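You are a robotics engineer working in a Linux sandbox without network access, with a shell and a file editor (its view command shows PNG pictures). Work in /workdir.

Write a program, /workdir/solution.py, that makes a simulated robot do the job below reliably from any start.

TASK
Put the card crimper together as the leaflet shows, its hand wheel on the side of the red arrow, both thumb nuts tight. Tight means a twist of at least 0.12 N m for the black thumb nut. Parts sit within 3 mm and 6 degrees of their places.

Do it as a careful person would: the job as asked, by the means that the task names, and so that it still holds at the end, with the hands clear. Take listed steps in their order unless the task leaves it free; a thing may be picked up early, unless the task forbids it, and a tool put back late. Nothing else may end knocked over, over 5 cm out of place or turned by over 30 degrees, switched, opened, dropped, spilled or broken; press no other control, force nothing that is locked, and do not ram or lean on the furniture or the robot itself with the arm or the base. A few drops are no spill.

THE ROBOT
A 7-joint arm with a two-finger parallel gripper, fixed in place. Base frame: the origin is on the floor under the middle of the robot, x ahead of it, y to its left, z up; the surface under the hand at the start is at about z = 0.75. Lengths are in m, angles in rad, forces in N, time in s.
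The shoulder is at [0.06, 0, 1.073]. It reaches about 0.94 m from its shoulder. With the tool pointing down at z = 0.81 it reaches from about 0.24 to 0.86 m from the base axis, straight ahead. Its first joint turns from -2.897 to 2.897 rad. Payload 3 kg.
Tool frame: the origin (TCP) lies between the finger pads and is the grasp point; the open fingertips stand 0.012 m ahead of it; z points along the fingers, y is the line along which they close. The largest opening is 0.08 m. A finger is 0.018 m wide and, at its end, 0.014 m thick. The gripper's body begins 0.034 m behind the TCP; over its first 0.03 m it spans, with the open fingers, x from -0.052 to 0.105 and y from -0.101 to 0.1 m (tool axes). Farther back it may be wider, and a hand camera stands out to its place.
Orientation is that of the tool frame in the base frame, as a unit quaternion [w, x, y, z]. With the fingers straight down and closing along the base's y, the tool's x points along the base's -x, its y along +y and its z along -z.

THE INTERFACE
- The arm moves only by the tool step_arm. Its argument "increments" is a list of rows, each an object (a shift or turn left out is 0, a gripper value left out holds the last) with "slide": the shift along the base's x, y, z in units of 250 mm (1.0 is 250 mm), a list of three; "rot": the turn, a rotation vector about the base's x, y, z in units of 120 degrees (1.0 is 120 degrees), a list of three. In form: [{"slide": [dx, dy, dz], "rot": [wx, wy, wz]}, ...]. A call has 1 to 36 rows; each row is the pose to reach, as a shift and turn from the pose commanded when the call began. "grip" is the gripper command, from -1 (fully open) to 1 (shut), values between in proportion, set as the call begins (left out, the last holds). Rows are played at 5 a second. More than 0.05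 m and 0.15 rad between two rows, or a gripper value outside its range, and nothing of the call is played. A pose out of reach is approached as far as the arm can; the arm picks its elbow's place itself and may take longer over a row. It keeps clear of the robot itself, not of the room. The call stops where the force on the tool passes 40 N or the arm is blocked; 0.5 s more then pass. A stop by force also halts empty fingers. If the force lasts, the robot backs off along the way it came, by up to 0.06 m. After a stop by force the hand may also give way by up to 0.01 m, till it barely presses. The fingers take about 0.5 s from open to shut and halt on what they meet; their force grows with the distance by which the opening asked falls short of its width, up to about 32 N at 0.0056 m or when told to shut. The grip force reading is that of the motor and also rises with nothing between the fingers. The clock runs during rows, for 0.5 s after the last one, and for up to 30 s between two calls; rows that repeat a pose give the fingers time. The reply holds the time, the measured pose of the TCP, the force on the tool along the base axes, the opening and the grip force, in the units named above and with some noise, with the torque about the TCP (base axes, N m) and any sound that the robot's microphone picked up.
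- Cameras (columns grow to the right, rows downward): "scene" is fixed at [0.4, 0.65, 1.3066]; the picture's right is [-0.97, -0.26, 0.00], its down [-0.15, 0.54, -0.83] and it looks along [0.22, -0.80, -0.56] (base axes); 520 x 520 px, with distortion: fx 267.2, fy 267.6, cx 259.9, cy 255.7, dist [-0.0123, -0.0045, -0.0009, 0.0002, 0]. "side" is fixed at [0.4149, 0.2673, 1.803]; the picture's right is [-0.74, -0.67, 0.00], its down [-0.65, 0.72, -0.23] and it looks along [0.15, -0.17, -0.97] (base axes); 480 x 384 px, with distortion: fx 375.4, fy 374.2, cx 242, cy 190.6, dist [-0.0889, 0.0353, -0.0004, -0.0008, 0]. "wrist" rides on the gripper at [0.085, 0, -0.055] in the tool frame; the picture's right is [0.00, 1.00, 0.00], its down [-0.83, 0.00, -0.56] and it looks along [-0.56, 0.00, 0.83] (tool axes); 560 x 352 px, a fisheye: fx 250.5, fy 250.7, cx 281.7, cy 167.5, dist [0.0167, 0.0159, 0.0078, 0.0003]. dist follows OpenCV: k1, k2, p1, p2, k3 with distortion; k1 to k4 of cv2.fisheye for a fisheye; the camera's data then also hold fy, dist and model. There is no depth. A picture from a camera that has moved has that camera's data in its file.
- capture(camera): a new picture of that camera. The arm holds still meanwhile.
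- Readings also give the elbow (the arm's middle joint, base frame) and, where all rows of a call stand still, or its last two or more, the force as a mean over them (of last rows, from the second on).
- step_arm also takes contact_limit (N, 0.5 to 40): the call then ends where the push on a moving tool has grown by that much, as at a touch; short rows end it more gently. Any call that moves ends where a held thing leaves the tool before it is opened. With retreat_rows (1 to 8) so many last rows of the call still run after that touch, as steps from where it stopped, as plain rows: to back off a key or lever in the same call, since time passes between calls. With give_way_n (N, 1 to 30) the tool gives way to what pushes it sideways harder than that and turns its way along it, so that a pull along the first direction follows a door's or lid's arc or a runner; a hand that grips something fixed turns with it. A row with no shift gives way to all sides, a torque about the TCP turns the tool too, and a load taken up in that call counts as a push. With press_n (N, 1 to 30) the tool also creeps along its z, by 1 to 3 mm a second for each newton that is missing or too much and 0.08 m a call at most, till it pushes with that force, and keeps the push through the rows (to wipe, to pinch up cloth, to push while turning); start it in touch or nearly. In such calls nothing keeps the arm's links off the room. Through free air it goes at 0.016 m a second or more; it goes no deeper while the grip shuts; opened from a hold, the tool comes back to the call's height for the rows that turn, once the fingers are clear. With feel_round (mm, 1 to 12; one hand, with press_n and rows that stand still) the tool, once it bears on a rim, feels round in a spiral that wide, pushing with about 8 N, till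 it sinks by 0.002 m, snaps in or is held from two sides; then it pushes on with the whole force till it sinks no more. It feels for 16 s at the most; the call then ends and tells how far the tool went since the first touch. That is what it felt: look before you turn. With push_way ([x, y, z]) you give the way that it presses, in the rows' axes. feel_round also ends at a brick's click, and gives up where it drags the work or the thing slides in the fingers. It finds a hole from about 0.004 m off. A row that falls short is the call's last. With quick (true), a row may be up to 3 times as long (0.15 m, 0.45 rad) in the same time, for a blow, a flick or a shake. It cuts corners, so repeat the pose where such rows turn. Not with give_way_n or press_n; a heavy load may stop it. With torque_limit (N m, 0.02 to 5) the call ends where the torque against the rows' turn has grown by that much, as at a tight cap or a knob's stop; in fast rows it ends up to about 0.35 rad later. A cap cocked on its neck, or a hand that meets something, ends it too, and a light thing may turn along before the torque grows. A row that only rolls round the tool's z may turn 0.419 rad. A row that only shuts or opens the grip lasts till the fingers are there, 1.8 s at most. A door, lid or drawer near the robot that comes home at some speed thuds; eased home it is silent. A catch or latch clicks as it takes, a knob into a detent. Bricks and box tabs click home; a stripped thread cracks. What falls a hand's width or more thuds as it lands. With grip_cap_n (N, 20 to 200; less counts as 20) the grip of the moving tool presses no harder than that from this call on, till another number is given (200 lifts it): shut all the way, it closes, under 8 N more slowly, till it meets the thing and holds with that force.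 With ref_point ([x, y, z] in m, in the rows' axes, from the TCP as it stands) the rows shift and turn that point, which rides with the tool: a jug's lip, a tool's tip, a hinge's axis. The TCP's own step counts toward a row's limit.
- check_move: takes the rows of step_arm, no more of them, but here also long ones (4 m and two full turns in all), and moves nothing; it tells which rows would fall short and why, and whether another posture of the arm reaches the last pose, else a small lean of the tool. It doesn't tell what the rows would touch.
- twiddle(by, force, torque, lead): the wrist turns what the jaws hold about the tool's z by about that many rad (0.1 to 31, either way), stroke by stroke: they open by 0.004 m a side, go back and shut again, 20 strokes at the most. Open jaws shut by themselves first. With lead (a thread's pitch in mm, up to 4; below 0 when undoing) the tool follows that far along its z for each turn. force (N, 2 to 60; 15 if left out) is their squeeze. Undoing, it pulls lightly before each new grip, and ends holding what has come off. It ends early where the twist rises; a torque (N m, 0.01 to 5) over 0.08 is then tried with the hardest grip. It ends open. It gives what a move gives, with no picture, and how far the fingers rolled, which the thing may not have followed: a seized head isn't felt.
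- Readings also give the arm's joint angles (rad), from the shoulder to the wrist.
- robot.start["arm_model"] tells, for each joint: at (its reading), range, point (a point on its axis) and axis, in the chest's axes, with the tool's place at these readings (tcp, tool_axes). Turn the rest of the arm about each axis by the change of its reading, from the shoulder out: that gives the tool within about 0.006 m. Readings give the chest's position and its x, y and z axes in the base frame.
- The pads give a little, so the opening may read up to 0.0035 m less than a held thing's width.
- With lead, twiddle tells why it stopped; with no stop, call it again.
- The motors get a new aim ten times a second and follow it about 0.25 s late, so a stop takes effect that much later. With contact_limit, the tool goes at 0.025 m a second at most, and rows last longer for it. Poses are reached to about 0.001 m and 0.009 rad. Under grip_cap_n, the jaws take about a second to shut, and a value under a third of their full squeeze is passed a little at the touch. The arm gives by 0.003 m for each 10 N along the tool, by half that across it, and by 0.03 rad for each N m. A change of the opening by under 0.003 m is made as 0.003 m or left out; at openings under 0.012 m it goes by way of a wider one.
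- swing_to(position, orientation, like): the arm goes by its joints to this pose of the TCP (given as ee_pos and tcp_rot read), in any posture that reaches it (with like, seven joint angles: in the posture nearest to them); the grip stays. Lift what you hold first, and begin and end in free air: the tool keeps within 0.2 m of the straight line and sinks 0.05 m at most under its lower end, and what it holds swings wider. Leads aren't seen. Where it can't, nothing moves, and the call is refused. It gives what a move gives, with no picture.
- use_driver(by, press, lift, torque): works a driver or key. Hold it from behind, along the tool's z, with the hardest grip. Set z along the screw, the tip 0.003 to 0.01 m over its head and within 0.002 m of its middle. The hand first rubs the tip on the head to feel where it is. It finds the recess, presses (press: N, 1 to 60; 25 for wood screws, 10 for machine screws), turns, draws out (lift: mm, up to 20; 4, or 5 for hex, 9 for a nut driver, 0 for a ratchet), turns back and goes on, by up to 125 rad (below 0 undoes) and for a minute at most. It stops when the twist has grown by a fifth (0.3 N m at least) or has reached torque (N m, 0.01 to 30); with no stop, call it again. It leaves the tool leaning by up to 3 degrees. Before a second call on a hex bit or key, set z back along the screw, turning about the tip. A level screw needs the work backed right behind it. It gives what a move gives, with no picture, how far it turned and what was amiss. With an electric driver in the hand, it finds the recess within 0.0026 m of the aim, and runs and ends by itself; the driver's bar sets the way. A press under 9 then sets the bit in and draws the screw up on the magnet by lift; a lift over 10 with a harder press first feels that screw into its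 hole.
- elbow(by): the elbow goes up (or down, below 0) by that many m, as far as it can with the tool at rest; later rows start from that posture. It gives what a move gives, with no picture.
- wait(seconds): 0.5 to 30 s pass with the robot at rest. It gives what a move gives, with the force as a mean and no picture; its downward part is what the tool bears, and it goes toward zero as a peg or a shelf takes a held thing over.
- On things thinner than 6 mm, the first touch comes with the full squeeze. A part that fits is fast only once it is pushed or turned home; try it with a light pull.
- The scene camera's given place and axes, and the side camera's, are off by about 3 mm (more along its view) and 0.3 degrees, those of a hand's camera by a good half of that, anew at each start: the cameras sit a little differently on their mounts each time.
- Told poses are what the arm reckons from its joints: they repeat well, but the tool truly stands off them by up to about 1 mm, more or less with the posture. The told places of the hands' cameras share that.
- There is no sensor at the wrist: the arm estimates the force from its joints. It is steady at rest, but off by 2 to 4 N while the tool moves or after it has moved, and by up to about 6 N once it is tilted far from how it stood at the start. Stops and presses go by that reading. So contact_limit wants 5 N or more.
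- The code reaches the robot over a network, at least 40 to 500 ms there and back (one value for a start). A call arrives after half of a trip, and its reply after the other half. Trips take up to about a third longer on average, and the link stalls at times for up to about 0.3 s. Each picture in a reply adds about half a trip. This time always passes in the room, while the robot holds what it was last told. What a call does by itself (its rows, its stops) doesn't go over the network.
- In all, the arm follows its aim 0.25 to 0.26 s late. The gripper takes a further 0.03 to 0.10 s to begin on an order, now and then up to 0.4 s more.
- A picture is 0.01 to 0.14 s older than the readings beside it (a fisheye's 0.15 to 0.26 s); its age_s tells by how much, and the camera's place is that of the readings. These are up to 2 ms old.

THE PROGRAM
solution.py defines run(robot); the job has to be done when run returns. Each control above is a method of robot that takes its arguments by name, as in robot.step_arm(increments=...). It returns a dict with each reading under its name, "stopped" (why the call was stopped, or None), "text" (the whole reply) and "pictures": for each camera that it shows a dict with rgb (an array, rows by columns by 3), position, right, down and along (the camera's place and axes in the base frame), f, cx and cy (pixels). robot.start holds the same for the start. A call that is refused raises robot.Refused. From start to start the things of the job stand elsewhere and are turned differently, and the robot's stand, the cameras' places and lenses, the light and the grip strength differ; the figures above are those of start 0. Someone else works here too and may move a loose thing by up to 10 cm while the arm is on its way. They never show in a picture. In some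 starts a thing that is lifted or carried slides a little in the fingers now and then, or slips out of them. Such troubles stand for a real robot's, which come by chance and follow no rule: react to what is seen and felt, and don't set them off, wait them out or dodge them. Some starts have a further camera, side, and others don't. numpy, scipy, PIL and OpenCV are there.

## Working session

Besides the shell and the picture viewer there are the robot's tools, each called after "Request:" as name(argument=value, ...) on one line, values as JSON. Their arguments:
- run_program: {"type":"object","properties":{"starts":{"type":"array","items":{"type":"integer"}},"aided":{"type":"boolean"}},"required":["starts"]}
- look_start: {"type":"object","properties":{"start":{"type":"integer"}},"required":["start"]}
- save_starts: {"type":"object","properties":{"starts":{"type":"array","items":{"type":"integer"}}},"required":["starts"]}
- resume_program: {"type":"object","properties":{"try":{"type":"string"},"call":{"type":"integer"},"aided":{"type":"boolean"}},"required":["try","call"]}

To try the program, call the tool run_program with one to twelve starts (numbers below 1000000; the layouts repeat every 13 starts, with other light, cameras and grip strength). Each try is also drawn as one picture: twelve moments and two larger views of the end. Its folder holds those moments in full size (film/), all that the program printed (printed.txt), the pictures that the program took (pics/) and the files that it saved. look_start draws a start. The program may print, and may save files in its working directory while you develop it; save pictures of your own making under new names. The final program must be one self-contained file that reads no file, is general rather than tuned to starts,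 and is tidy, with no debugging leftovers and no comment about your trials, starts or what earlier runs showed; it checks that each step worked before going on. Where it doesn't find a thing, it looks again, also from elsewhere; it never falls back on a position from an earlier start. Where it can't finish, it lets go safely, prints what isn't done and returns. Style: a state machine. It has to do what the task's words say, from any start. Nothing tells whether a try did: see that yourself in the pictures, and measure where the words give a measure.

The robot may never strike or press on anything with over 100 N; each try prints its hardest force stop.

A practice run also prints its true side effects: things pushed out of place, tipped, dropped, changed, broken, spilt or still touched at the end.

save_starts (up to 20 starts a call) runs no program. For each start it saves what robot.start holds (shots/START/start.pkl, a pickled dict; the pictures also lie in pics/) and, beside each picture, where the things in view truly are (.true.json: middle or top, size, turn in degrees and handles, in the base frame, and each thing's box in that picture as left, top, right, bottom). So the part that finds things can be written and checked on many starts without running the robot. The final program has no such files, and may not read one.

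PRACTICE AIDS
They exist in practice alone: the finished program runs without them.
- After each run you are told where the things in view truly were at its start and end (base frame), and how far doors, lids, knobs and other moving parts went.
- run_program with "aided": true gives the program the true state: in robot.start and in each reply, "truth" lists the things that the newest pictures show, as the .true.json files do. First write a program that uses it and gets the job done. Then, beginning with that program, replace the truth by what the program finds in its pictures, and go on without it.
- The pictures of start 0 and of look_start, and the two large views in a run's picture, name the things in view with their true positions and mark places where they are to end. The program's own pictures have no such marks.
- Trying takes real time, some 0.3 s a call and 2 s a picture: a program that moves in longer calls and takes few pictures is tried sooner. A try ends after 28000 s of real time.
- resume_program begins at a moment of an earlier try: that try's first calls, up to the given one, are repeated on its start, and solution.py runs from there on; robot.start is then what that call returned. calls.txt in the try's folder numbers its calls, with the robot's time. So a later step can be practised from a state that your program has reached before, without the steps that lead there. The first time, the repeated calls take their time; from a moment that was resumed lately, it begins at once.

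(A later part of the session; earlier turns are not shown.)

Request:
run_program(starts=[2,7,8,9,10,11,12], aided=true)

```text
start 2: the program ran to its end; ended at 973 s after 321 calls; force stops 0; side effects: none; picture: runs/018_start2/film.png
truly, at the start (base frame, m): crimper frame middle [0.64, 0.005, 0.82], turned -151.0 degrees; hand wheel roller middle [0.752, 0.358, 0.776], turned 47.0 degrees; plain roller middle [0.627, 0.309, 0.785], turned -92.0 degrees; brass pressure block middle [0.577, -0.259, 0.765], turned -82.0 degrees; brass pressure block middle [0.623, -0.248, 0.773], turned -82.0 degrees; crimper bridge middle [0.708, -0.22, 0.771], turned -90.0 degrees; black thumb nut middle [0.607, -0.142, 0.766], turned -135.0 degrees; black thumb nut middle [0.623, -0.305, 0.766], turned -90.0 degrees
truly, at the end (base frame, m): crimper frame middle [0.64, 0.006, 0.82], turned -151.0 degrees; hand wheel roller middle [0.63, 0.0, 0.794], turned -151.0 degrees; plain roller middle [0.639, 0.006, 0.83], turned -150.0 degrees; brass pressure block middle [0.701, 0.04, 0.851], turned 29.0 degrees; brass pressure block middle [0.579, -0.028, 0.851], turned 29.0 degrees; crimper bridge middle [0.639, 0.007, 0.871], turned -151.0 degrees; black thumb nut middle [0.588, -0.045, 0.885], turned 180.0 degrees; black thumb nut middle [0.691, 0.057, 0.885], turned 158.0 degrees; bridge board middle [0.668, -0.22, 0.758], turned -90.0 degrees; crimper leaflet middle [0.924, 0.005, 0.883], turned -92.0 degrees
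(185) align: the frame has moved
(321) The crimper is together and both thumb nuts are tight.

start 7: the program ran to its end; ended at 1329 s after 522 calls; force stops 0; side effects: none; picture: runs/018_start7/film.png
truly, at the start (base frame, m): crimper frame middle [0.422, 0.475, 0.82], turned -21.0 degrees; hand wheel roller middle [0.329, 0.765, 0.785], turned -57.0 degrees; plain roller middle [0.116, 0.663, 0.768], turned -64.0 degrees; brass pressure block middle [0.676, 0.305, 0.773], turned -54.0 degrees; brass pressure block middle [0.622, 0.262, 0.765], turned 32.0 degrees; crimper bridge middle [0.722, 0.37, 0.771], turned -51.0 degrees; black thumb nut middle [0.607, 0.325, 0.766], turned -51.0 degrees; black thumb nut middle [0.729, 0.269, 0.766], turned 32.0 degrees
truly, at the end (base frame, m): crimper frame middle [0.422, 0.475, 0.82], turned -21.0 degrees; hand wheel roller middle [0.432, 0.471, 0.794], turned -21.0 degrees; plain roller middle [0.422, 0.474, 0.83], turned -21.0 degrees; brass pressure block middle [0.487, 0.449, 0.851], turned -21.0 degrees; brass pressure block middle [0.357, 0.5, 0.851], turned 159.0 degrees; crimper bridge middle [0.421, 0.474, 0.871], turned -21.0 degrees; black thumb nut middle [0.494, 0.467, 0.885], turned 137.0 degrees; black thumb nut middle [0.35, 0.483, 0.885], turned -147.0 degrees; crimper leaflet middle [0.627, 0.745, 0.883], turned -44.0 degrees; bridge board middle [0.691, 0.345, 0.758], turned -51.0 degrees
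(176) align: the frame has moved
(230) align: the frame has moved
(284) align: the frame has moved
(347) pick: the bridge has slipped out
(392) align: stopped in row 5: the held thing left the tool; the commanded pose is now the measured one
(522) The crimper is together and both thumb nuts are tight.

start 8: the program ran to its end; ended at 1058 s after 351 calls; force stops 0; side effects: none; picture: runs/018_start8/film.png
truly, at the start (base frame, m): crimper frame middle [0.669, 0.202, 0.82], turned -114.0 degrees; hand wheel roller middle [0.725, 0.451, 0.785], turned -94.0 degrees; plain roller middle [0.594, 0.511, 0.775], turned -180.0 degrees; brass pressure block middle [0.739, -0.188, 0.765], turned -59.0 degrees; brass pressure block middle [0.652, -0.11, 0.773], turned 37.0 degrees; crimper bridge middle [0.708, -0.07, 0.771], turned -90.0 degrees; black thumb nut middle [0.608, 0.055, 0.763], turned 174.0 degrees; black thumb nut middle [0.575, -0.052, 0.76], turned 3.0 degrees
truly, at the end (base frame, m): crimper frame middle [0.669, 0.202, 0.82], turned -114.0 degrees; hand wheel roller middle [0.664, 0.193, 0.794], turned -114.0 degrees; plain roller middle [0.669, 0.202, 0.83], turned 66.0 degrees; brass pressure block middle [0.698, 0.266, 0.851], turned -114.0 degrees; brass pressure block middle [0.641, 0.138, 0.851], turned 66.0 degrees; crimper bridge middle [0.67, 0.202, 0.871], turned -114.0 degrees; black thumb nut middle [0.68, 0.274, 0.885], turned -79.0 degrees; black thumb nut middle [0.658, 0.13, 0.885], turned -137.0 degrees; bridge board middle [0.668, -0.07, 0.758], turned -90.0 degrees; crimper leaflet middle [0.917, 0.267, 0.883], turned -87.0 degrees; roller cradle middle [0.683, 0.455, 0.769], turned -94.0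 degrees
(177) align: the frame has moved
(351) The crimper is together and both thumb nuts are tight.

start 9: the program ran to its end; ended at 953 s after 282 calls; force stops 0; side effects: none; picture: runs/018_start9/film.png
truly, at the start (base frame, m): crimper frame middle [0.61, 0.05, 0.82], turned -98.0 degrees; hand wheel roller middle [0.721, 0.346, 0.785], turned -81.0 degrees; plain roller middle [0.637, 0.344, 0.785], turned -81.0 degrees; brass pressure block middle [0.546, -0.221, 0.759], turned -94.0 degrees; brass pressure block middle [0.645, -0.256, 0.773], turned 155.0 degrees; crimper bridge middle [0.708, -0.22, 0.771], turned -90.0 degrees; black thumb nut middle [0.639, -0.132, 0.766], turned -96.0 degrees; black thumb nut middle [0.579, -0.308, 0.76], turned 134.0 degrees; bridge board middle [0.668, -0.22, 0.758], turned -90.0 degrees
truly, at the end (base frame, m): crimper frame middle [0.609, 0.05, 0.82], turned -97.0 degrees; hand wheel roller middle [0.608, 0.04, 0.794], turned -98.0 degrees; plain roller middle [0.609, 0.05, 0.83], turned -97.0 degrees; brass pressure block middle [0.618, 0.118, 0.851], turned 83.0 degrees; brass pressure block middle [0.6, -0.019, 0.851], turned 83.0 degrees; crimper bridge middle [0.61, 0.05, 0.871], turned 83.0 degrees; black thumb nut middle [0.619, -0.022, 0.885], turned -154.0 degrees; black thumb nut middle [0.599, 0.122, 0.885], turned 134.0 degrees; crimper leaflet middle [0.877, -0.007, 0.883], turned -92.0 degrees; bridge board middle [0.668, -0.22, 0.758], turned -90.0 degrees
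(282) The crimper is together and both thumb nuts are tight.

start 10: the program ran to its end; ended at 1831 s after 620 calls; force stops 0; side effects: none; picture: runs/018_start10/film.png
truly, at the start (base frame, m): crimper frame middle [0.545, 0.117, 0.82], turned 91.0 degrees; hand wheel roller middle [0.714, 0.413, 0.785], turned -94.0 degrees; plain roller middle [0.631, 0.43, 0.785], turned -94.0 degrees; brass pressure block middle [0.587, -0.137, 0.773], turned 141.0 degrees; brass pressure block middle [0.762, -0.113, 0.765], turned 78.0 degrees; crimper bridge middle [0.702, -0.138, 0.771], turned -89.0 degrees; black thumb nut middle [0.638, -0.022, 0.761], turned 19.0 degrees; black thumb nut middle [0.62, -0.188, 0.766], turned -129.0 degrees; bridge board middle [0.662, -0.139, 0.758], turned -89.0 degrees
truly, at the end (base frame, m): crimper frame middle [0.543, 0.117, 0.82], turned 91.0 degrees; hand wheel roller middle [0.544, 0.128, 0.794], turned 91.0 degrees; plain roller middle [0.543, 0.117, 0.83], turned -89.0 degrees; brass pressure block middle [0.543, 0.187, 0.85], turned 91.0 degrees; brass pressure block middle [0.544, 0.047, 0.851], turned 91.0 degrees; crimper bridge middle [0.544, 0.117, 0.871], turned -89.0 degrees; black thumb nut middle [0.563, 0.047, 0.885], turned -42.0 degrees; black thumb nut middle [0.524, 0.187, 0.885], turned 118.0 degrees; roller cradle middle [0.672, 0.417, 0.769], turned -94.0 degrees
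(73) verify: the hand wheel roller is not home
(104) verify: the hand wheel roller is not home
(135) verify: the hand wheel roller is not home
(164) verify: the hand wheel roller is not home
(195) verify: the hand wheel roller is not home
(226) verify: the hand wheel roller is not home
(257) verify: the hand wheel roller is not home
(288) verify: the hand wheel roller is not home
(319) verify: the hand wheel roller is not home
(350) verify: the hand wheel roller is not home
(381) verify: the hand wheel roller is not home
(620) The crimper is together and both thumb nuts are tight.

start 11: the program ran to its end; ended at 961 s after 314 calls; force stops 0; side effects: none; picture: runs/018_start11/film.png
truly, at the start (base frame, m): crimper frame middle [0.609, 0.1, 0.82], turned 102.0 degrees; hand wheel roller middle [0.708, 0.39, 0.785], turned -89.0 degrees; plain roller middle [0.623, 0.399, 0.785], turned -89.0 degrees; brass pressure block middle [0.546, -0.155, 0.759], turned 69.0 degrees; brass pressure block middle [0.681, -0.322, 0.759], turned 10.0 degrees; crimper bridge middle [0.707, -0.173, 0.771], turned -92.0 degrees; black thumb nut middle [0.629, -0.144, 0.766], turned -165.0 degrees; black thumb nut middle [0.589, -0.254, 0.766], turned -122.0 degrees; bridge board middle [0.667, -0.172, 0.758], turned -92.0 degrees
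truly, at the end (base frame, m): crimper frame middle [0.609, 0.1, 0.82], turned 102.0 degrees; hand wheel roller middle [0.606, 0.111, 0.794], turned 102.0 degrees; plain roller middle [0.609, 0.101, 0.83], turned -78.0 degrees; brass pressure block middle [0.624, 0.033, 0.851], turned 102.0 degrees; brass pressure block middle [0.595, 0.169, 0.851], turned -78.0 degrees; crimper bridge middle [0.609, 0.101, 0.871], turned -78.0 degrees; black thumb nut middle [0.576, 0.165, 0.885], turned -71.0 degrees; black thumb nut middle [0.642, 0.036, 0.885], turned 170.0 degrees; roller cradle middle [0.666, 0.39, 0.769], turned -89.0 degrees; crimper leaflet middle [0.882, -0.015, 0.883], turned -94.0 degrees
(314) The crimper is together and both thumb nuts are tight.

start 12: the program ran to its end; ended at 869 s after 288 calls; force stops 0; side effects: none; picture: runs/018_start12/film.png
truly, at the start (base frame, m): crimper frame middle [0.381, 0.458, 0.82], turned 82.0 degrees; hand wheel roller middle [0.33, 0.769, 0.785], turned -35.0 degrees; plain roller middle [0.134, 0.608, 0.768], turned 141.0 degrees; brass pressure block middle [0.71, 0.3, 0.773], turned -159.0 degrees; brass pressure block middle [0.594, 0.454, 0.773], turned 105.0 degrees; crimper bridge middle [0.704, 0.402, 0.771], turned -55.0 degrees; black thumb nut middle [0.614, 0.393, 0.766], turned 162.0 degrees; black thumb nut middle [0.666, 0.282, 0.766], turned 71.0 degrees
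truly, at the end (base frame, m): crimper frame middle [0.381, 0.458, 0.82], turned 82.0 degrees; hand wheel roller middle [0.382, 0.468, 0.794], turned 82.0 degrees; plain roller middle [0.381, 0.458, 0.83], turned 82.0 degrees; brass pressure block middle [0.39, 0.527, 0.851], turned 82.0 degrees; brass pressure block middle [0.371, 0.388, 0.85], turned 82.0 degrees; crimper bridge middle [0.381, 0.457, 0.87], turned -98.0 degrees; black thumb nut middle [0.372, 0.53, 0.885], turned 92.0 degrees; black thumb nut middle [0.389, 0.386, 0.885], turned 91.0 degrees; roller cradle middle [0.305, 0.735, 0.769], turned -35.0 degrees; crimper leaflet middle [0.568, 0.792, 0.883], turned -42.0 degrees; bridge board middle [0.671, 0.379, 0.758], turned -55.0 degrees
(288) The crimper is together and both thumb nuts are tight.
```

```bash
cd /workdir; for s in 2 7 8; do echo == $s; grep -B9 -A3 "frame has moved" runs/018_start$s/trace.txt | cut -c1-150 | grep -v hold; done; echo; grep -h "^   frame\|^   found\|stayed" runs/018_start*/trace.txt | awk '{print $1, ($1=="found"? $3:$2)}' | sort | awk '{printf "%s %.2f; ", substr($1,1,2), $2}'; echo; sed -n 16,75p runs/018_start10/trace.txt | cut -c1-150; grep "verify " runs/018_start10/trace.txt
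```

```text
== 2
PICK [call 171, t 365, cpu 63] [-0.34  0.58 -0.01  1.69 -0.06  0.93 -0.68]
   last look 0.83 [ 1.13 -0.25  1.25 -3.17  1.55  0.34]
   gap 0.0559 [-0.3 -1.4  5.1]
ALIGN [call 178, t 379, cpu 64] [-0.52  0.79  0.22  1.63 -0.23  0.75 -1.76]
   frame 0.47 [-0.06  0.69  0.66 -0.22 -0.58  1.66]
   frame 0.41 [ 0.09  0.01  0.03 -0.46 -0.27 -0.38]
align: the frame has moved
RECOVER [call 185, t 389, cpu 65] 
SET_DOWN [call 187, t 393, cpu 65] 
RECOVER [call 192, t 403, cpu 65] 
== 7
   examine bridge 0.82 [722.14 369.48 770.82] [-0.  0.  1.]
   plan 0.01 False [0. 0. 3.] [ 0.  0. -1.] 0.07200000000000001 [0.42 0.48 0.87]
PICK [call 165, t 343, cpu 85] [ 0.44  0.96  0.1   1.09 -0.15  1.16 -0.64]
   last look 0.79 [-0.35  1.14  0.04 -3.55 -1.46 -1.85]
   gap 0.056 [ 2.   1.1 -0.6]
ALIGN [call 172, t 355, cpu 86] [ 0.32  1.04  0.29  1.18 -0.31  0.96 -1.61]
   frame 0.4 [-0.48 -1.16  0.34 -0.38  1.14 -5.27]
align: the frame has moved
RECOVER [call 176, t 362, cpu 86] 
SET_DOWN [call 178, t 365, cpu 86] 
RECOVER [call 183, t 376, cpu 86] 
--
   examine bridge 0.82 [722.76 369.11 771.27] [-0.  0.  1.]
   plan 0.0 False [0. 0. 3.] [ 0.  0. -1.] 0.07200000000000001 [0.42 0.48 0.87]
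PICK [call 219, t 447, cpu 104] [ 0.43  0.95  0.12  1.1  -0.17  1.16 -0.64]
   last look 0.78 [-0.32  1.63 -0.49 -2.82 -2.83 -5.58]
   gap 0.056 [-0.3  0.5 -0.7]
ALIGN [call 226, t 460, cpu 104] [ 0.33  1.03  0.27  1.19 -0.29  0.95 -1.62]
   frame 0.37 [ 0.15 -0.11  0.52  0.04  1.7   7.09]
align: the frame has moved
RECOVER [call 230, t 466, cpu 105] 
SET_DOWN [call 232, t 470, cpu 105] 
RECOVER [call 237, t 480, cpu 105] 
--
   examine bridge 0.85 [722.58 368.99 771.1 ] [-0.  0.  1.]
   plan 0.0 False [0. 0. 3.] [ 0.  0. -1.] 0.07200000000000001 [0.42 0.48 0.87]
PICK [call 273, t 558, cpu 127] [ 0.54  0.98 -0.07  1.07  0.    1.17 -0.7 ]
   last look 0.79 [-0.07  1.51 -0.13 -1.48 -3.1  -4.09]
   gap 0.0558 [ 1.4  0.3 -1.5]
ALIGN [call 280, t 570, cpu 127] [ 0.41  1.02  0.15  1.19 -0.16  0.94 -1.68]
   frame 0.35 [ 0.08  0.34  0.43 -0.18  1.49  3.79]
align: the frame has moved
RECOVER [call 284, t 577, cpu 128] 
SET_DOWN [call 286, t 580, cpu 128] 
RECOVER [call 291, t 591, cpu 128] 
== 8
PICK [call 163, t 352, cpu 61] [-0.15  0.49  0.03  1.84 -0.1   0.87 -0.65]
   last look 0.85 [ 0.87  0.2   0.21 -2.54  1.39 -0.37]
   gap 0.0558 [-1.   0.2  0.4]
ALIGN [call 170, t 367, cpu 62] [ 0.16  0.72 -0.29  1.79  0.3   0.68  1.28]
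   frame 0.49 [-0.18  0.21  0.55  0.14  1.38 -3.91]
   frame 0.43 [-0.06  0.06  0.01  0.01  1.12  0.47]
align: the frame has moved
RECOVER [call 177, t 382, cpu 63] 
SET_DOWN [call 179, t 386, cpu 63] 
RECOVER [call 184, t 400, cpu 63] 

fo 0.67; fo 0.75; fo 0.75; fo 0.76; fo 0.76; fo 0.76; fo 0.77; fo 0.79; fo 0.82; fo 0.83; fo 0.84; fo 0.87; fo 0.87; fo 0.91; fr 0.35; fr 0.37; fr 0.40; fr 0.41; fr 0.43; fr 0.45; fr 0.47; fr 0.47; fr 0.48; fr 0.49; fr 0.49; fr 0.49; fr 0.50; fr 0.50; fr 0.51; fr 0.52; fr 0.52; fr 0.53; fr 0.54; fr 0.55; fr 0.55; fr 0.56; fr 0.56; fr 0.57; fr 0.57; fr 0.57; fr 0.57; fr 0.58; fr 0.58; fr 0.58; fr 0.58; fr 0.59; fr 0.59; fr 0.59; fr 0.59; fr 0.60; fr 0.61; fr 0.61; fr 0.61; fr 0.61; fr 0.62; fr 0.62; fr 0.64; fr 0.64; fr 0.64; fr 0.64; fr 0.64; fr 0.65; fr 0.65; fr 0.65; fr 0.66; fr 0.66; fr 0.66; fr 0.66; fr 0.66; fr 0.66; fr 0.66; fr 0.67; fr 0.67; fr 0.67; fr 0.67; fr 0.67; fr 0.67; fr 0.67; fr 0.68; fr 0.68; fr 0.68; fr 0.68; fr 0.68; fr 0.69; fr 0.69; fr 0.69; fr 0.70; fr 0.70; fr 0.71; fr 0.71; fr 0.71; fr 0.71; fr 0.71; fr 0.71; fr 0.71; fr 0.71; fr 0.71; fr 0.71; fr 0.71; fr 0.72; fr 0.72; fr 0.72; fr 0.72; fr 0.72; fr 0.73; fr 0.73; fr 0.73; fr 0.73; fr 0.73; fr 0.73; fr 0.74; fr 0.74; fr 0.74; fr 0.74; fr 0.74; fr 0.74; fr 0.74; fr 0.74; fr 0.74; fr 0.74; fr 0.74; fr 0.75; fr 0.75; fr 0.75; fr 0.75; fr 0.75; fr 0.75; fr 0.75; fr 0.75; fr 0.76; fr 0.76; fr 0.76; fr 0.76; fr 0.76; fr 0.77; fr 0.77; fr 0.77; fr 0.77; fr 0.77; fr 0.77; fr 0.77; fr 0.77; fr 0.77; fr 0.77; fr 0.77; fr 0.77; fr 0.78; fr 0.78; fr 0.78; fr 0.78; fr 0.78; fr 0.78; fr 0.78; fr 0.78; fr 0.78; fr 0.79; fr 0.79; fr 0.79; fr 0.79; fr 0.79; fr 0.79; fr 0.79; fr 0.79; fr 0.79; fr 0.79; fr 0.79; fr 0.79; fr 0.79; fr 0.79; fr 0.79; fr 0.79; fr 0.79; fr 0.79; fr 0.79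; fr 0.80; fr 0.80; fr 0.80; fr 0.80; fr 0.80; fr 0.80; fr 0.80; fr 0.80; fr 0.80; fr 0.80; fr 0.81; fr 0.81; fr 0.81; fr 0.82; fr 0.82; fr 0.82; fr 0.82; fr 0.82; fr 0.82; fr 0.83; fr 0.83; fr 0.83; fr 0.84; fr 0.84; fr 0.86; fr 0.86; fr 0.87; st 0.49; st 0.54; st 0.58; st 0.61; st 0.62; st 0.75; st 0.81; 
    board 0.57 [ 661.17 -138.6   749.89]
    board 0.46 [672.1  416.48 749.66]
   fittings [0.11 0.11 0.23 0.65]
   fittings [0.05 1.25 0.09 0.13]
HAUL [call 39, t 72, cpu 38] 
CHOOSE [call 39, t 72, cpu 38] 
EXAMINE [call 39, t 72, cpu 38] 
   examine hand wheel roller 0.77 [714.99 423.92 784.54] [-0. -0.  1.]
   plan 2.48 False [20.  0.  3.] [ 0.  0. -1.] 0.052000000000000005 [0.54 0.12 0.79]
PICK [call 45, t 117, cpu 44] [ 0.53  0.91  0.06  1.07 -0.1   1.23 -0.68]
   last look 0.71 [-0.64  0.3   0.55 -5.2   0.39  0.24]
   gap 0.0353 [-1.4 -1.4  1.4]
ALIGN [call 52, t 135, cpu 44] [ 0.5   1.03  0.09  1.11 -0.09  1.   -0.91]
   hold 0 [0.64 0.6  0.61] [ 0.42  0.17 -0.17 -0.02  1.5  -2.63]
   hold 0 [0.6  0.57 0.57] [-0.02 -0.02 -0.07 -0.   -0.28  1.25]
   frame 0.78 [ 0.33 -0.39  0.16 -2.5   0.57  0.02]
   hold 0 [0.62 0.59 0.6 ] [-0.03  0.03 -0.04  0.02 -0.94 -0.49]
   frame 0.74 [-0.04 -0.07  0.03 -0.9   0.    0.21]
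INSERT [call 60, t 156, cpu 47] [ 0.85  0.23 -0.56  2.39  0.22  0.57  1.66]
   lowered False 28.2 [ 0.7  1.8 -4.3]
   lowered True 0.8 [-0.1 -0.8 -5.1]
RELEASE [call 65, t 174, cpu 47] 
VERIFY [call 67, t 180, cpu 47] 
   frame 0.79 [-0.2   0.69 -0.06  1.87  0.23 -0.48]
   over [0.84, 0.79]
   verify 0.84 [-0.5  -1.55  3.06] 2.2
verify: the hand wheel roller is not home
EXAMINE [call 73, t 191, cpu 47] 
   examine hand wheel roller 0.77 [545.06 116.48 792.71] [-0.1  0.   1. ]
   plan 2.14 False [-20.   0.   3.] [ 0.  0. -1.] 0.052000000000000005 [0.54 0.12 0.79]
PICK [call 78, t 202, cpu 51] [ 0.61  0.04 -0.4   2.41 -0.06  0.77 -0.68]
   last look 0.48 [-0.14  0.26  0.24  8.24  0.08 -1.55]
   gap 0.0353 [-1.1  0.   0.2]
ALIGN [call 85, t 220, cpu 52] [ 0.52  0.32 -0.3   2.41  0.23  0.43 -1.56]
   hold 1 [0.5  0.58 0.58] [-0.15  0.43 -1.65 -0.18  8.89 -9.82]
   hold 0 [0.59 0.55 0.34] [-0.    0.   -0.05  0.   -0.08  0.34]
   frame 0.78 [ 0.14  0.32 -0.51  2.25 -2.08  0.56]
   hold 0 [0.66 0.61 0.57] [ 0.03 -0.02  0.    0.01  0.54  0.35]
   frame 0.77 [-0.11  0.04  0.02  0.99  0.47 -0.67]
INSERT [call 92, t 234, cpu 53] [ 0.56  0.19 -0.35  2.42  0.15  0.54 -1.5 ]
   lowered False 28.2 [ 1.   0.  -3.4]
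   lowered True 1.8 [-0.7  0.8 -2. ]
RELEASE [call 97, t 252, cpu 53] 
VERIFY [call 99, t 258, cpu 53] 
   frame 0.79 [-0.02 -0.13  0.55 -1.43  2.29  2.83]
   over [0.84, 0.79]
   verify 0.84 [-0.56 -1.42  3.75] 2.8
verify: the hand wheel roller is not home
EXAMINE [call 104, t 269, cpu 54] 
   examine hand wheel roller 0.78 [544.89 116.5  794.3 ] [-0.  0.  1.]
   plan 2.14 False [-20.   0.   3.] [ 0.  0. -1.] 0.052000000000000005 [0.54 0.12 0.79]
PICK [call 109, t 280, cpu 58] [ 0.51  0.03 -0.3   2.42 -0.07  0.76 -0.67]
   last look 0.58 [ 0.14 -0.96  0.17 -6.1  -0.09 -3.88]
   gap 0.0353 [-0.7  1.7  0.4]
ALIGN [call 116, t 298, cpu 58] [ 0.46  0.31 -0.24  2.41  0.14  0.43 -1.48]
   hold 0 [0.52 0.51 0.44] [-0.42  0.36 -0.05  0.02  0.04 -2.57]
   hold 0 [0.57 0.55 0.54] [-0.91  0.08 -0.06  0.02 -0.41 -2.77]
   frame 0.8 [-0.15  0.01 -0.22  1.37 -1.05 -1.92]
   hold 0 [0.58 0.56 0.55] [-0.06  0.   -0.03  0.    0.14 -0.14]
   frame 0.78 [ 0.06  0.01 -0.03  0.82  0.11  0.43]
   verify 0.84 [-0.5  -1.55  3.06] 2.2
   verify 0.84 [-0.56 -1.42  3.75] 2.8
   verify 0.83 [-0.31  0.07  3.78] 3.0
   verify 0.84 [-0.36 -1.96  2.98] 1.8
   verify 0.84 [ 0.03 -0.98  2.73] 2.0
   verify 0.85 [-0.73 -0.71  3.36] 2.4
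   verify 0.85 [-0.53 -1.46  3.5 ] 2.5
   verify 0.85 [-0.56 -1.46  3.62] 2.5
   verify 0.82 [-0.45 -0.    2.53] 1.8
   verify 0.84 [-0.47 -0.72  3.02] 2.1
   verify 0.84 [-0.34 -1.34  2.99] 2.3
   verify 0.83 [ 0.28 -0.96  1.88] 1.3
   verify 0.68 [-0.16 -0.47  0.09] 0.3
   verify 0.7 [-0.74  0.04 -1.13] 2.6
   verify 0.77 [ 0.74  0.82 -0.64] 2.0
   verify 0.71 [ 0.04 -0.    0.07] 5.6
   verify 0.73 [ 0.17 -0.41  0.85] 0.6
   verify 0.82 [-0.09  0.09  0.4 ] 0.7
```

```bash
cd /workdir && ls && wc -l src/*.py && cat b.sh build.sh && cat src/m5_job.py
```

```text
b.sh
bench.py
build.sh
data.py
dev.py
dv.py
fit2.py
fit3.py
fit4.py
fitdims.py
geo.py
lg.py
lib0.py
mont.py
o1.txt
o2.txt
pics
rp.py
runs
shots
solution.py
src
src_v1
src_v2
start0
t1.py
t10.py
t11.py
t12.py
t13.py
t14.py
t15.py
t16.py
t17.py
t18.py
t19.py
t2.py
t20.py
t21.py
t22.py
t3.py
t4.py
t5.py
t6.py
t7.py
t8.py
t9.py
tr.py
v
   49 src/dev_collect.py
   16 src/dev_collect2.py
   23 src/dev_log.py
   51 src/dev_run.py
  220 src/m0_geom.py
  114 src/m1_parts.py
  239 src/m2_vision.py
  180 src/m2b_find.py
  120 src/m2c_world.py
  165 src/m3_arm.py
  285 src/m4_plan.py
  433 src/m5_job.py
 1895 total
#!/bin/bash
cd /workdir; ./build.sh m0_geom m1_parts m2_vision m2b_find m2c_world m3_arm m4_plan m5_job dev_run
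#!/bin/bash
cd /workdir; for n in "$@"; do cat src/$n.py; done > solution.py; python3 -c "import runpy; runpy.run_path('solution.py')"


# ----------------------------------------------------------------------------
# The job, as a state machine: each state is a method that returns the next one
# ----------------------------------------------------------------------------

FIRM_HOLD = spreads(0.6, 0.3, 0.25, 0.4, 0.25, 0.4)
SLID_HOLD = spreads(10, 1, 5, 2, 15, 2)
FRAME_DRIFT = spreads(5, 5, 1, 0.15, 0.15, 2)
OVER_STUDS = STUD_TOP + 0.03
PLAY_OF_SEAT, GAP_OVER_SEAT, LEAN_OF_SEAT = 3.5 * MM, 2.2 * MM, 10 * DEG
THREAD_PITCH_MM, THREAD_LENGTH, NUT_TORQUE = 1.0, 7 * MM, 0.25
AWKWARD, MOST_SHIFTS, MOST_TROUBLES = 5, 8, 14


class Job:
    def __init__(self, robot):
        self.robot, self.arm, self.world = robot, Arm(robot), World()
        self.camera = Camera(robot.start["pictures"]["wrist"])
        self.planner = Planner(self.arm.kinematics, self.world)
        self.steps, self.sweep_views, self.pairs = leaflet_steps(), [], []
        self.part = self.held = self.grasp = self.opening = self.goal = self.seat = None
        self.first_held, self.hold_views = None, []
        self.hemmed_in = []
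        self.troubles = self.retries = self.shifts = 0
        self.shifting = self.placed = self.hauled = self.tight = self.finished = False

    def run(self):
        state = self.sweep
        while state:
            STATE(self, state)
            try:
                state = state()
            except (Trouble, self.robot.Refused) as trouble:
                print(f"{state.__name__}: {trouble}")
                self.troubles += 1
                state = self.recover if self.troubles <= MOST_TROUBLES + 2 else self.report

    @property
    def step(self):
        return self.steps[min(len(self.world.mounted), len(self.steps) - 1)]

    # -- Moving and looking --------------------------------------------------

    def travel(self, tool):
        """Goes to a tool pose over everything on the table, with what is held."""
        carrying = self.held is not None
        load = self.held @ self.part.shape.skin if carrying else None
        relief = self.world.relief(without=self.part if carrying else None)
        self.arm.follow(self.arm.route(tool, relief, load), 0.7 if carrying else 1.0)

    def look(self):
        picture = self.robot.capture(camera="wrist")["pictures"]["wrist"]
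        return View(self.camera, picture, self.arm.pose.p, self.arm.gap)

    def look_at(self, place, distance, wishes, target=None):
        """Views of a place from several sides, each wish a yaw and a pitch in degrees."""
        views, relief = [], self.world.relief()
        self.arm.grip(WIDE_OPEN)
        self.arm.tidy_elbow()
        for yaw, pitch in wishes:
            tool = self.planner.viewpoint(place, distance, yaw, pitch, relief, self.world.things(target))
            if tool is not None:
                self.travel(tool)
                views.append(self.look())
        if not views:
            raise Trouble("the camera can't be brought to the place")
        return views

    def station(self, bearing, radius, pitch):
        """A tool pose high over the table."""
        hub = self.arm.kinematics.shoulder
        return Pose(hub * [1, 1, 0] + (radius * np.cos(bearing), radius * np.sin(bearing), TABLE_Z + 0.31),
                    tool_axes(bearing, pitch * DEG))

    def in_turn(self, bearings):
        """The bearings, beginning at the end that is nearer to the hand."""
        here = heading(self.arm.pose.p - self.arm.kinematics.shoulder)
        return bearings if here < np.mean(bearings) else bearings[::-1]

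    # -- Finding the things --------------------------------------------------

    def sweep(self):
        """Looks round the whole table for the frame."""
        self.arm.grip(WIDE_OPEN)
        self.sweep_views = []
        for bearing in self.in_turn((np.arange(-60, 91, 30) - 10 * (self.troubles % 3)) * DEG):
            self.travel(self.station(bearing, 0.52, 5))
            self.sweep_views.append(self.look())
        self.world.find_frame(self.sweep_views)
        return self.overview

    def overview(self):
        """Looks over all that stands round the frame; after a trouble, from other places."""
        reach = self.world.frame.pose.p - self.arm.kinematics.shoulder
        nearer, pitch = ((0, -6), (0.05, 0), (0, 6), (0.1, -6))[self.troubles % 4]
        radius = np.clip(np.hypot(*reach[:2]), 0.6, 0.7) - nearer
        self.arm.grip(WIDE_OPEN)
        self.pairs = []
        for bearing in self.in_turn(heading(reach) + np.linspace(-0.36, 0.36, 4) / (radius + nearer)):
            tool = self.station(bearing, radius, pitch)
            self.pairs.append([])
            for side in self.in_turn(bearing + np.array([-1, 1]) * 0.03) - bearing:
                self.travel(tool.shifted(side * tool.R[:, 1]))
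                self.pairs[-1].append(self.look())
        self.world.find_leaflet(self.pairs)
        if not self.sweep_views:
            self.world.find_frame(sum(self.pairs, []))
        return self.calibrate

    def calibrate(self):
        """Measures the frame from all sides, which also shows how the camera sits on the hand."""
        world = self.world
        views = self.look_at(world.frame.pose.p + 0.06 * Z, 0.24, ((-85, 5), (0, 20), (90, -5), (165, 10)), world.frame)
        world.measure_frame(views, self.camera)
        if self.placed:
            return self.verify
        if self.pairs:
            world.take_stock(views + self.sweep_views + sum(self.pairs, []), self.pairs)
            self.sweep_views, self.pairs = [], []
        return self.choose if self.hauled else self.haul

    def haul(self):
        """Draws a frame that stands at the end of the arm's reach a little nearer, by a prong."""
        arm, world = self.arm, self.world
        shift = self.planner.haul()
        pick = shift is not None and next(self.planner.picks(world.frame, BY_PRONG), None)
        if not pick:
            return self.choose
        self.part, (_, self.grasp, self.opening) = world.frame, pick
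        self.approach()
        self.hauled = True
        stopped = arm.line(arm.pose.shifted(shift), 2 * MM)
        world.move_frame(arm.pose @ self.grasp.pose.inv)
        if stopped:
            raise Trouble("the frame does not slide")
        arm.grip(self.opening)
        arm.rise(OVER_STUDS)
        return self.calibrate

    def wanted(self):
        """The loose parts that the next step can use, the most upright first."""
        parts = [thing for thing in self.world.loose if thing.kind is self.step.kind]
        return sorted(parts, key=lambda part: -part.pose.R[2, 2])

    def choose(self):
        """Chooses the next part or, if the hand has no room to take any, one that is in the way."""
        wanted, name = self.wanted(), self.step.kind.name
        if not wanted:
            raise Trouble(f"no {name} is to be seen")
        gaps = {thing: min(thing.shape.distance(thing.pose.inv @ part.pose @ part.shape.skin).min() for part in wanted)
                for thing in self.world.loose if thing not in wanted}
        neighbours = [thing for thing in sorted(gaps, key=gaps.get) if gaps[thing] < 0.1]
        self.part = next((thing for thing in wanted + neighbours if thing not in self.hemmed_in), None)
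        if self.part is None:
            raise Trouble(f"the hand has no room to take the {name}")
        return self.examine

    def examine(self):
        """Looks closely at the part and plans how to take it: to its seat, or first to a better place."""
        part, kind, planner = self.part, self.part.kind, self.planner
        views = self.look_at(part.pose.p, 0.15 + 0.7 * kind.shape.radius, ((-40, 5), (40, 5)), part)
        pose, merit = measure(kind, part.pose, views, self.world.things(part))
        print('   examine', kind.name, round(merit, 2), pose.p * 1000, pose.R[:, 2])
        if merit < 0.42:
            self.world.mirages.append((kind, part.pose.p))
            raise Trouble(f"the {kind.name} is not where it was seen")
        part.pose = pose
        upright(part)
        move = planner.assembly(part, self.step) if kind is self.step.kind else NO_MOVE
        self.shifting, self.retries = False, 0
        if move[0] > AWKWARD and self.shifts < MOST_SHIFTS:
            shunned = [(thing.pose.p, 0.2) for thing in self.wanted() if kind is not self.step.kind]
            aside = planner.shifting(part, shunned + [(part.pose.p, 0.04)])
            self.shifting = aside[0] + 3 * (1 + self.shifts) < move[0]
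            move = aside if self.shifting else move
        if move is NO_MOVE:
            self.hemmed_in.append(part)
            return self.choose
        _, self.grasp, self.opening, self.goal = move
        self.seat = self.world.frame.pose.inv @ self.goal
        print('   plan', round(move[0], 2), self.shifting, self.grasp.pose.p * 1000, self.grasp.pose.R[:, 2], self.opening, self.goal.p)
        return self.pick

    # -- Handling a part -----------------------------------------------------

    def approach(self):
        """Shuts the fingers on the part, after a last look from just above it."""
        arm, part, grasp = self.arm, self.part, self.grasp
        self.travel((part.pose @ grasp.pose).shifted(0.04 * Z))
        views, others = [self.look()], self.world.things(part)
        pose, found = fit(part.shape, part.pose, views, others, spreads(2, 2, 0.3, 0.5, 0.5, 1))
        print('   last look', round(merit(part.shape, pose, views, others, found), 2), part.pose.twist_to(pose) * 1000)
        if merit(part.shape, pose, views, others, found) < 0.38:
            raise Trouble(f"the {part.kind.name} has moved")
        part.pose = pose
        tool = pose @ grasp.pose
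        arm.grip(self.opening)
        if arm.line(tool.shifted(0.025 * Z), 0.008) or arm.line(tool, 0.003, contact_limit=8):
            raise Trouble("the fingers met something on the way down")
        arm.grip(0)
        print('   gap', arm.gap, arm.force)
        if not -5 * MM < arm.gap - grasp.width < 2 * MM:
            raise Trouble(f"the fingers did not shut on the {part.kind.name}")

    def pick(self):
        """Takes the part and lifts it."""
        arm = self.arm
        self.approach()
        self.held = arm.pose.inv @ self.part.pose
        self.held.p[1] = self.grasp.pose.inv.p[1]
        self.first_held, self.hold_views, self.hemmed_in = self.held, [], []
        arm.line(arm.pose.shifted(0.03 * Z), 0.006)
        self.feel_hold()
        return self.set_down if self.shifting else self.align

    def feel_hold(self):
        if self.arm.gap < self.grasp.width - 5 * MM:
            raise Trouble(f"the {self.part.kind.name} has slipped out")

    def check_hold(self, view):
        """Measures how the part sits in the fingers: as it did, or slid to a new place."""
        self.feel_hold()
        shape, newest = self.part.shape, [view.in_hand()]
        pads = [Thing(None, Shape(fingers(self.arm.gap + 2 * MM)), Pose())]
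        slid = self.held
        for step in (3 * MM, 1 * MM):
            turns = [Pose(R=turn(Y * k * step * 20)) @ slid for k in range(-3, 4)]
            slid = best_try(shape, turns, lattice(step, 4, [0])[:, [0, 2, 1]], step / 2, newest, pads)[0][1]
        kept, _ = fit(shape, self.held, self.hold_views + newest, pads, FIRM_HOLD, (4, 3, 2, 1.5), prior=self.first_held)
        results = [(kept, 0.04)] + [(fit(shape, start, newest, pads, SLID_HOLD, (6, 4, 3, 2, 1.5), prior=kept)[0], 0)
                                    for start in (kept, slid)]
        scores = [rate(shape, pose, newest, pads) + bonus for pose, bonus in results]
        best = int(np.argmax(scores))
        print('   hold', best, np.round(scores, 2), self.held.twist_to(results[best][0]) * 1000)
        if scores[best] < 0.4:
            raise Trouble(f"the {self.part.kind.name} sits askew in the fingers")
        self.held = results[best][0]
        if best > 0:
            self.first_held, self.hold_views = self.held, []
        self.hold_views += newest
        view.hide(shape, view.tool @ self.held)

    def check_frame(self, views, hiders=()):
        """Measures the frame anew."""
        world = self.world
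        pose, merit = settle(FRAME_KIND, world.frame.pose, views, [*world.mounted, *hiders], (5, 3, 2, 1.5), FRAME_DRIFT)
        print('   frame', round(merit, 2), world.frame.pose.twist_to(pose) * 1000)
        if merit < 0.45:
            self.retries = 2
            raise Trouble("the frame has moved")
        world.move_frame(pose)

    def tool_at(self, above):
        """The tool's pose that holds the part so far above its seat."""
        return (self.world.frame.pose @ self.seat).shifted(above * Z) @ self.held.inv

    def above_seat(self):
        return self.arm.pose.p[2] - self.tool_at(0).p[2]

    def align(self):
        """Measures the frame and the part from both sides of the seat, then from just over it."""
        arm = self.arm
        clear = STUD_TOP + 0.018 - (self.seat @ self.part.shape.skin)[:, 2].min()
        high = self.tool_at(clear)
        sides = [high.shifted(side * 0.085 * unit(high.R[:, 1] * [1, 1, 0])) for side in SIDES]
        views = []
        for tool in sorted(sides, key=lambda tool: np.linalg.norm(tool.p - arm.pose.p)):
            if np.isfinite(arm.kinematics.solve([tool])[1][0]):
                self.travel(tool)
                views.append(self.look())
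                self.check_hold(views[-1])
        if views:
            self.check_frame(views)
        self.travel(self.tool_at(clear))
        arm.line(self.tool_at(self.step.rise + 6 * MM), 0.004, contact_limit=8)
        views.append(self.look())
        self.check_hold(views[-1])
        self.check_frame(views)
        return self.insert

    def insert(self):
        """Lowers the part onto its seat (a nut onto its thread), feeling round where it catches."""
        arm, step = self.arm, self.step
        for _ in range(3):
            arm.line(self.tool_at(step.rise + 2 * MM), 0.002)
            miss = arm.pose.twist_to(self.tool_at(step.rise + 2 * MM))
            if np.linalg.norm(miss[:2]) + np.linalg.norm(miss[3:]) * self.part.shape.radius < 0.35 * MM:
                break
        rest = THREAD_LENGTH * (step.kind is NUT_KIND)
        aside, snags = np.zeros(3), 0
        while snags < 3:
            goal = self.tool_at(max(self.above_seat() - 0.05, rest - 3 * MM)).shifted(aside)
            stopped = arm.line(goal, 1.5 * MM, contact_limit=7)
            self.feel_hold()
            print('   lowered', bool(stopped), round(self.above_seat() * 1000, 1), arm.force)
            snagged = stopped or arm.pose.p[2] > goal.p[2] + 3 * MM
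            if snagged and self.above_seat() > rest + step.slack:
                arm.play([arm.pose] * 3, press_n=8, feel_round=3, push_way=[0, 0, -1])
                self.feel_hold()
                aside, snags = (arm.pose.p - self.tool_at(0).p) * [1, 1, 0], snags + 1
                print('   felt', self.tool_at(0).twist_to(arm.pose) * 1000)
            if self.above_seat() < rest + step.slack + (snags > 0) * MM:
                return self.screw if step.kind is NUT_KIND else self.release
        raise Trouble(f"{step.name} does not go in")

    def tighten(self):
        """Turns the nut between the fingers down till it takes the torque; tells whether it did."""
        for torque in NUT_TORQUE * np.array([1, 1, 1, 1, 0.75, 0.75]):
            stopped = self.arm.call("twiddle", by=25, force=20, torque=torque, lead=THREAD_PITCH_MM)
            self.arm.shut = False
            print('   twiddled', stopped, self.arm.reading["fingers rolled"], self.arm.pose.p[2])
            if stopped:
                return "torque" in stopped
        return False

    def screw(self):
        """Screws the nut down its stud."""
        self.part.pose, self.held, self.placed = self.world.frame.pose @ self.seat, None, True
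        self.tight = self.tighten()
        self.arm.rise(OVER_STUDS)
        return self.verify

    def let_go(self, height):
        """Opens the fingers a little and draws them straight up."""
        self.part.pose, self.held = self.arm.pose @ self.held, None
        self.arm.grip(self.grasp.width + RELEASE)
        self.arm.rise(height)

    def release(self):
        self.placed = True
        self.let_go(OVER_STUDS)
        return self.verify

    def set_down(self):
        """Sets the part down at the goal, which is a place on the table or a board."""
        arm = self.arm
        self.travel((self.goal @ self.held.inv).shifted(0.025 * Z))
        if self.shifting:
            self.check_hold(self.look())
        tool = self.goal @ self.held.inv
        arm.line(tool.shifted(4 * MM * Z), 0.003, contact_limit=8)
        arm.line(tool.shifted(-0.5 * MM * Z), 1 * MM, contact_limit=5)
        self.let_go(tool.p[2] - TABLE_Z + 0.04)
        self.shifts += self.shifting
        return self.choose if self.shifting else self.recover

    # -- Checking the work ---------------------------------------------------

    def verify(self):
        """Looks whether the part that has left the hand sits on its seat."""
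        world, part, step = self.world, self.part, self.step
        part.pose = world.frame.pose @ self.seat
        views = self.look_at(part.pose.p, 0.16 + 0.6 * part.shape.radius, ((-45, 10), (45, 10)), part)
        self.check_frame(views, [part])
        seat, self.placed = world.frame.pose @ self.seat, False
        part.pose, merit = locate_over(step, seat, views, [world.frame] + world.mounted)
        shift, lean = misfit(part, seat)
        print('   verify', round(merit, 2), shift * 1000, round(lean / DEG, 1))
        if merit < 0.45:
            raise Trouble(f"{step.name} is not at its seat")
        over_seat = np.linalg.norm(shift[:2]) < PLAY_OF_SEAT
        if over_seat and shift[2] < GAP_OVER_SEAT and lean < LEAN_OF_SEAT and (step.kind is not NUT_KIND or self.tight):
            part.pose, self.shifts = seat, 0
            world.loose.remove(part)
            world.mounted.append(part)
            return self.choose if len(world.mounted) < len(self.steps) else self.retighten
        print(f"verify: {step.name} is not home")
        self.troubles += 1
        if self.troubles > MOST_TROUBLES:
            return self.recover
        if step.kind is NUT_KIND and over_seat and shift[2] < THREAD_LENGTH + 3 * MM:
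            self.placed, self.tight = True, False
            self.straddle(Pose(seat.p + shift[2] * Z, seat.R))
            return self.screw
        return self.examine

    def straddle(self, nut):
        """Brings the open fingers down round a nut that is on its stud."""
        tools = [Pose(nut.p + 9 * MM * Z, tool_axes(yaw * DEG)) for yaw in range(0, 360, 15)]
        tool = tools[np.argmin(self.arm.kinematics.solve(tools)[1])]
        self.travel(tool.shifted(0.04 * Z))
        self.arm.grip(44 * MM)
        if self.arm.line(tool, 0.003, contact_limit=8):
            raise Trouble("the fingers met something on the way down")

    def retighten(self):
        """Tries the torque of the first nut again, now that the second bears on the bridge."""
        self.straddle(self.world.mounted[-2].pose)
        if not self.tighten():
            raise Trouble("the first thumb nut does not take the torque")
        self.finished = True
        self.arm.rise(0.3)
        return self.report

    def report(self):
        if self.finished:
            print("The crimper is together and both thumb nuts are tight.")
        else:
            left = [f"fitting {step.name}" for step in self.steps[len(self.world.mounted):]]
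            print("Not done: " + ", ".join(left + ["the last check of the thumb nuts"]))

    # -- After a trouble -----------------------------------------------------

    def recover(self):
        """Tries again with a part that is still held, else frees the hand and looks anew."""
        arm, world = self.arm, self.world
        arm.call("wait", seconds=1)
        was_carrying = self.held is not None
        if was_carrying and arm.gap > self.grasp.width - 5 * MM:
            self.retries += 1
            if self.retries <= 3:
                arm.rise(0.06 if self.shifting else OVER_STUDS + 0.02)
                if self.retries < 3 and self.troubles <= MOST_TROUBLES and not self.shifting:
                    return self.align
                self.goal, self.shifting = self.part.pose, False
                return self.set_down
        self.held = None
        if arm.shut:
            arm.grip(max(arm.gap, self.grasp.width) + RELEASE)
        arm.rise(OVER_STUDS + 0.02)
        if self.troubles > MOST_TROUBLES:
            return self.report
        if len(world.mounted) == len(self.steps):
            return self.retighten
        if was_carrying and not self.shifting and np.linalg.norm((arm.pose.p - self.goal.p)[:2]) < 0.04:
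            self.placed, self.tight = True, False
            return self.verify
        return self.sweep if world.frame is None or self.troubles % 3 == 0 else self.overview


def run(robot):
    Job(robot).run()
```

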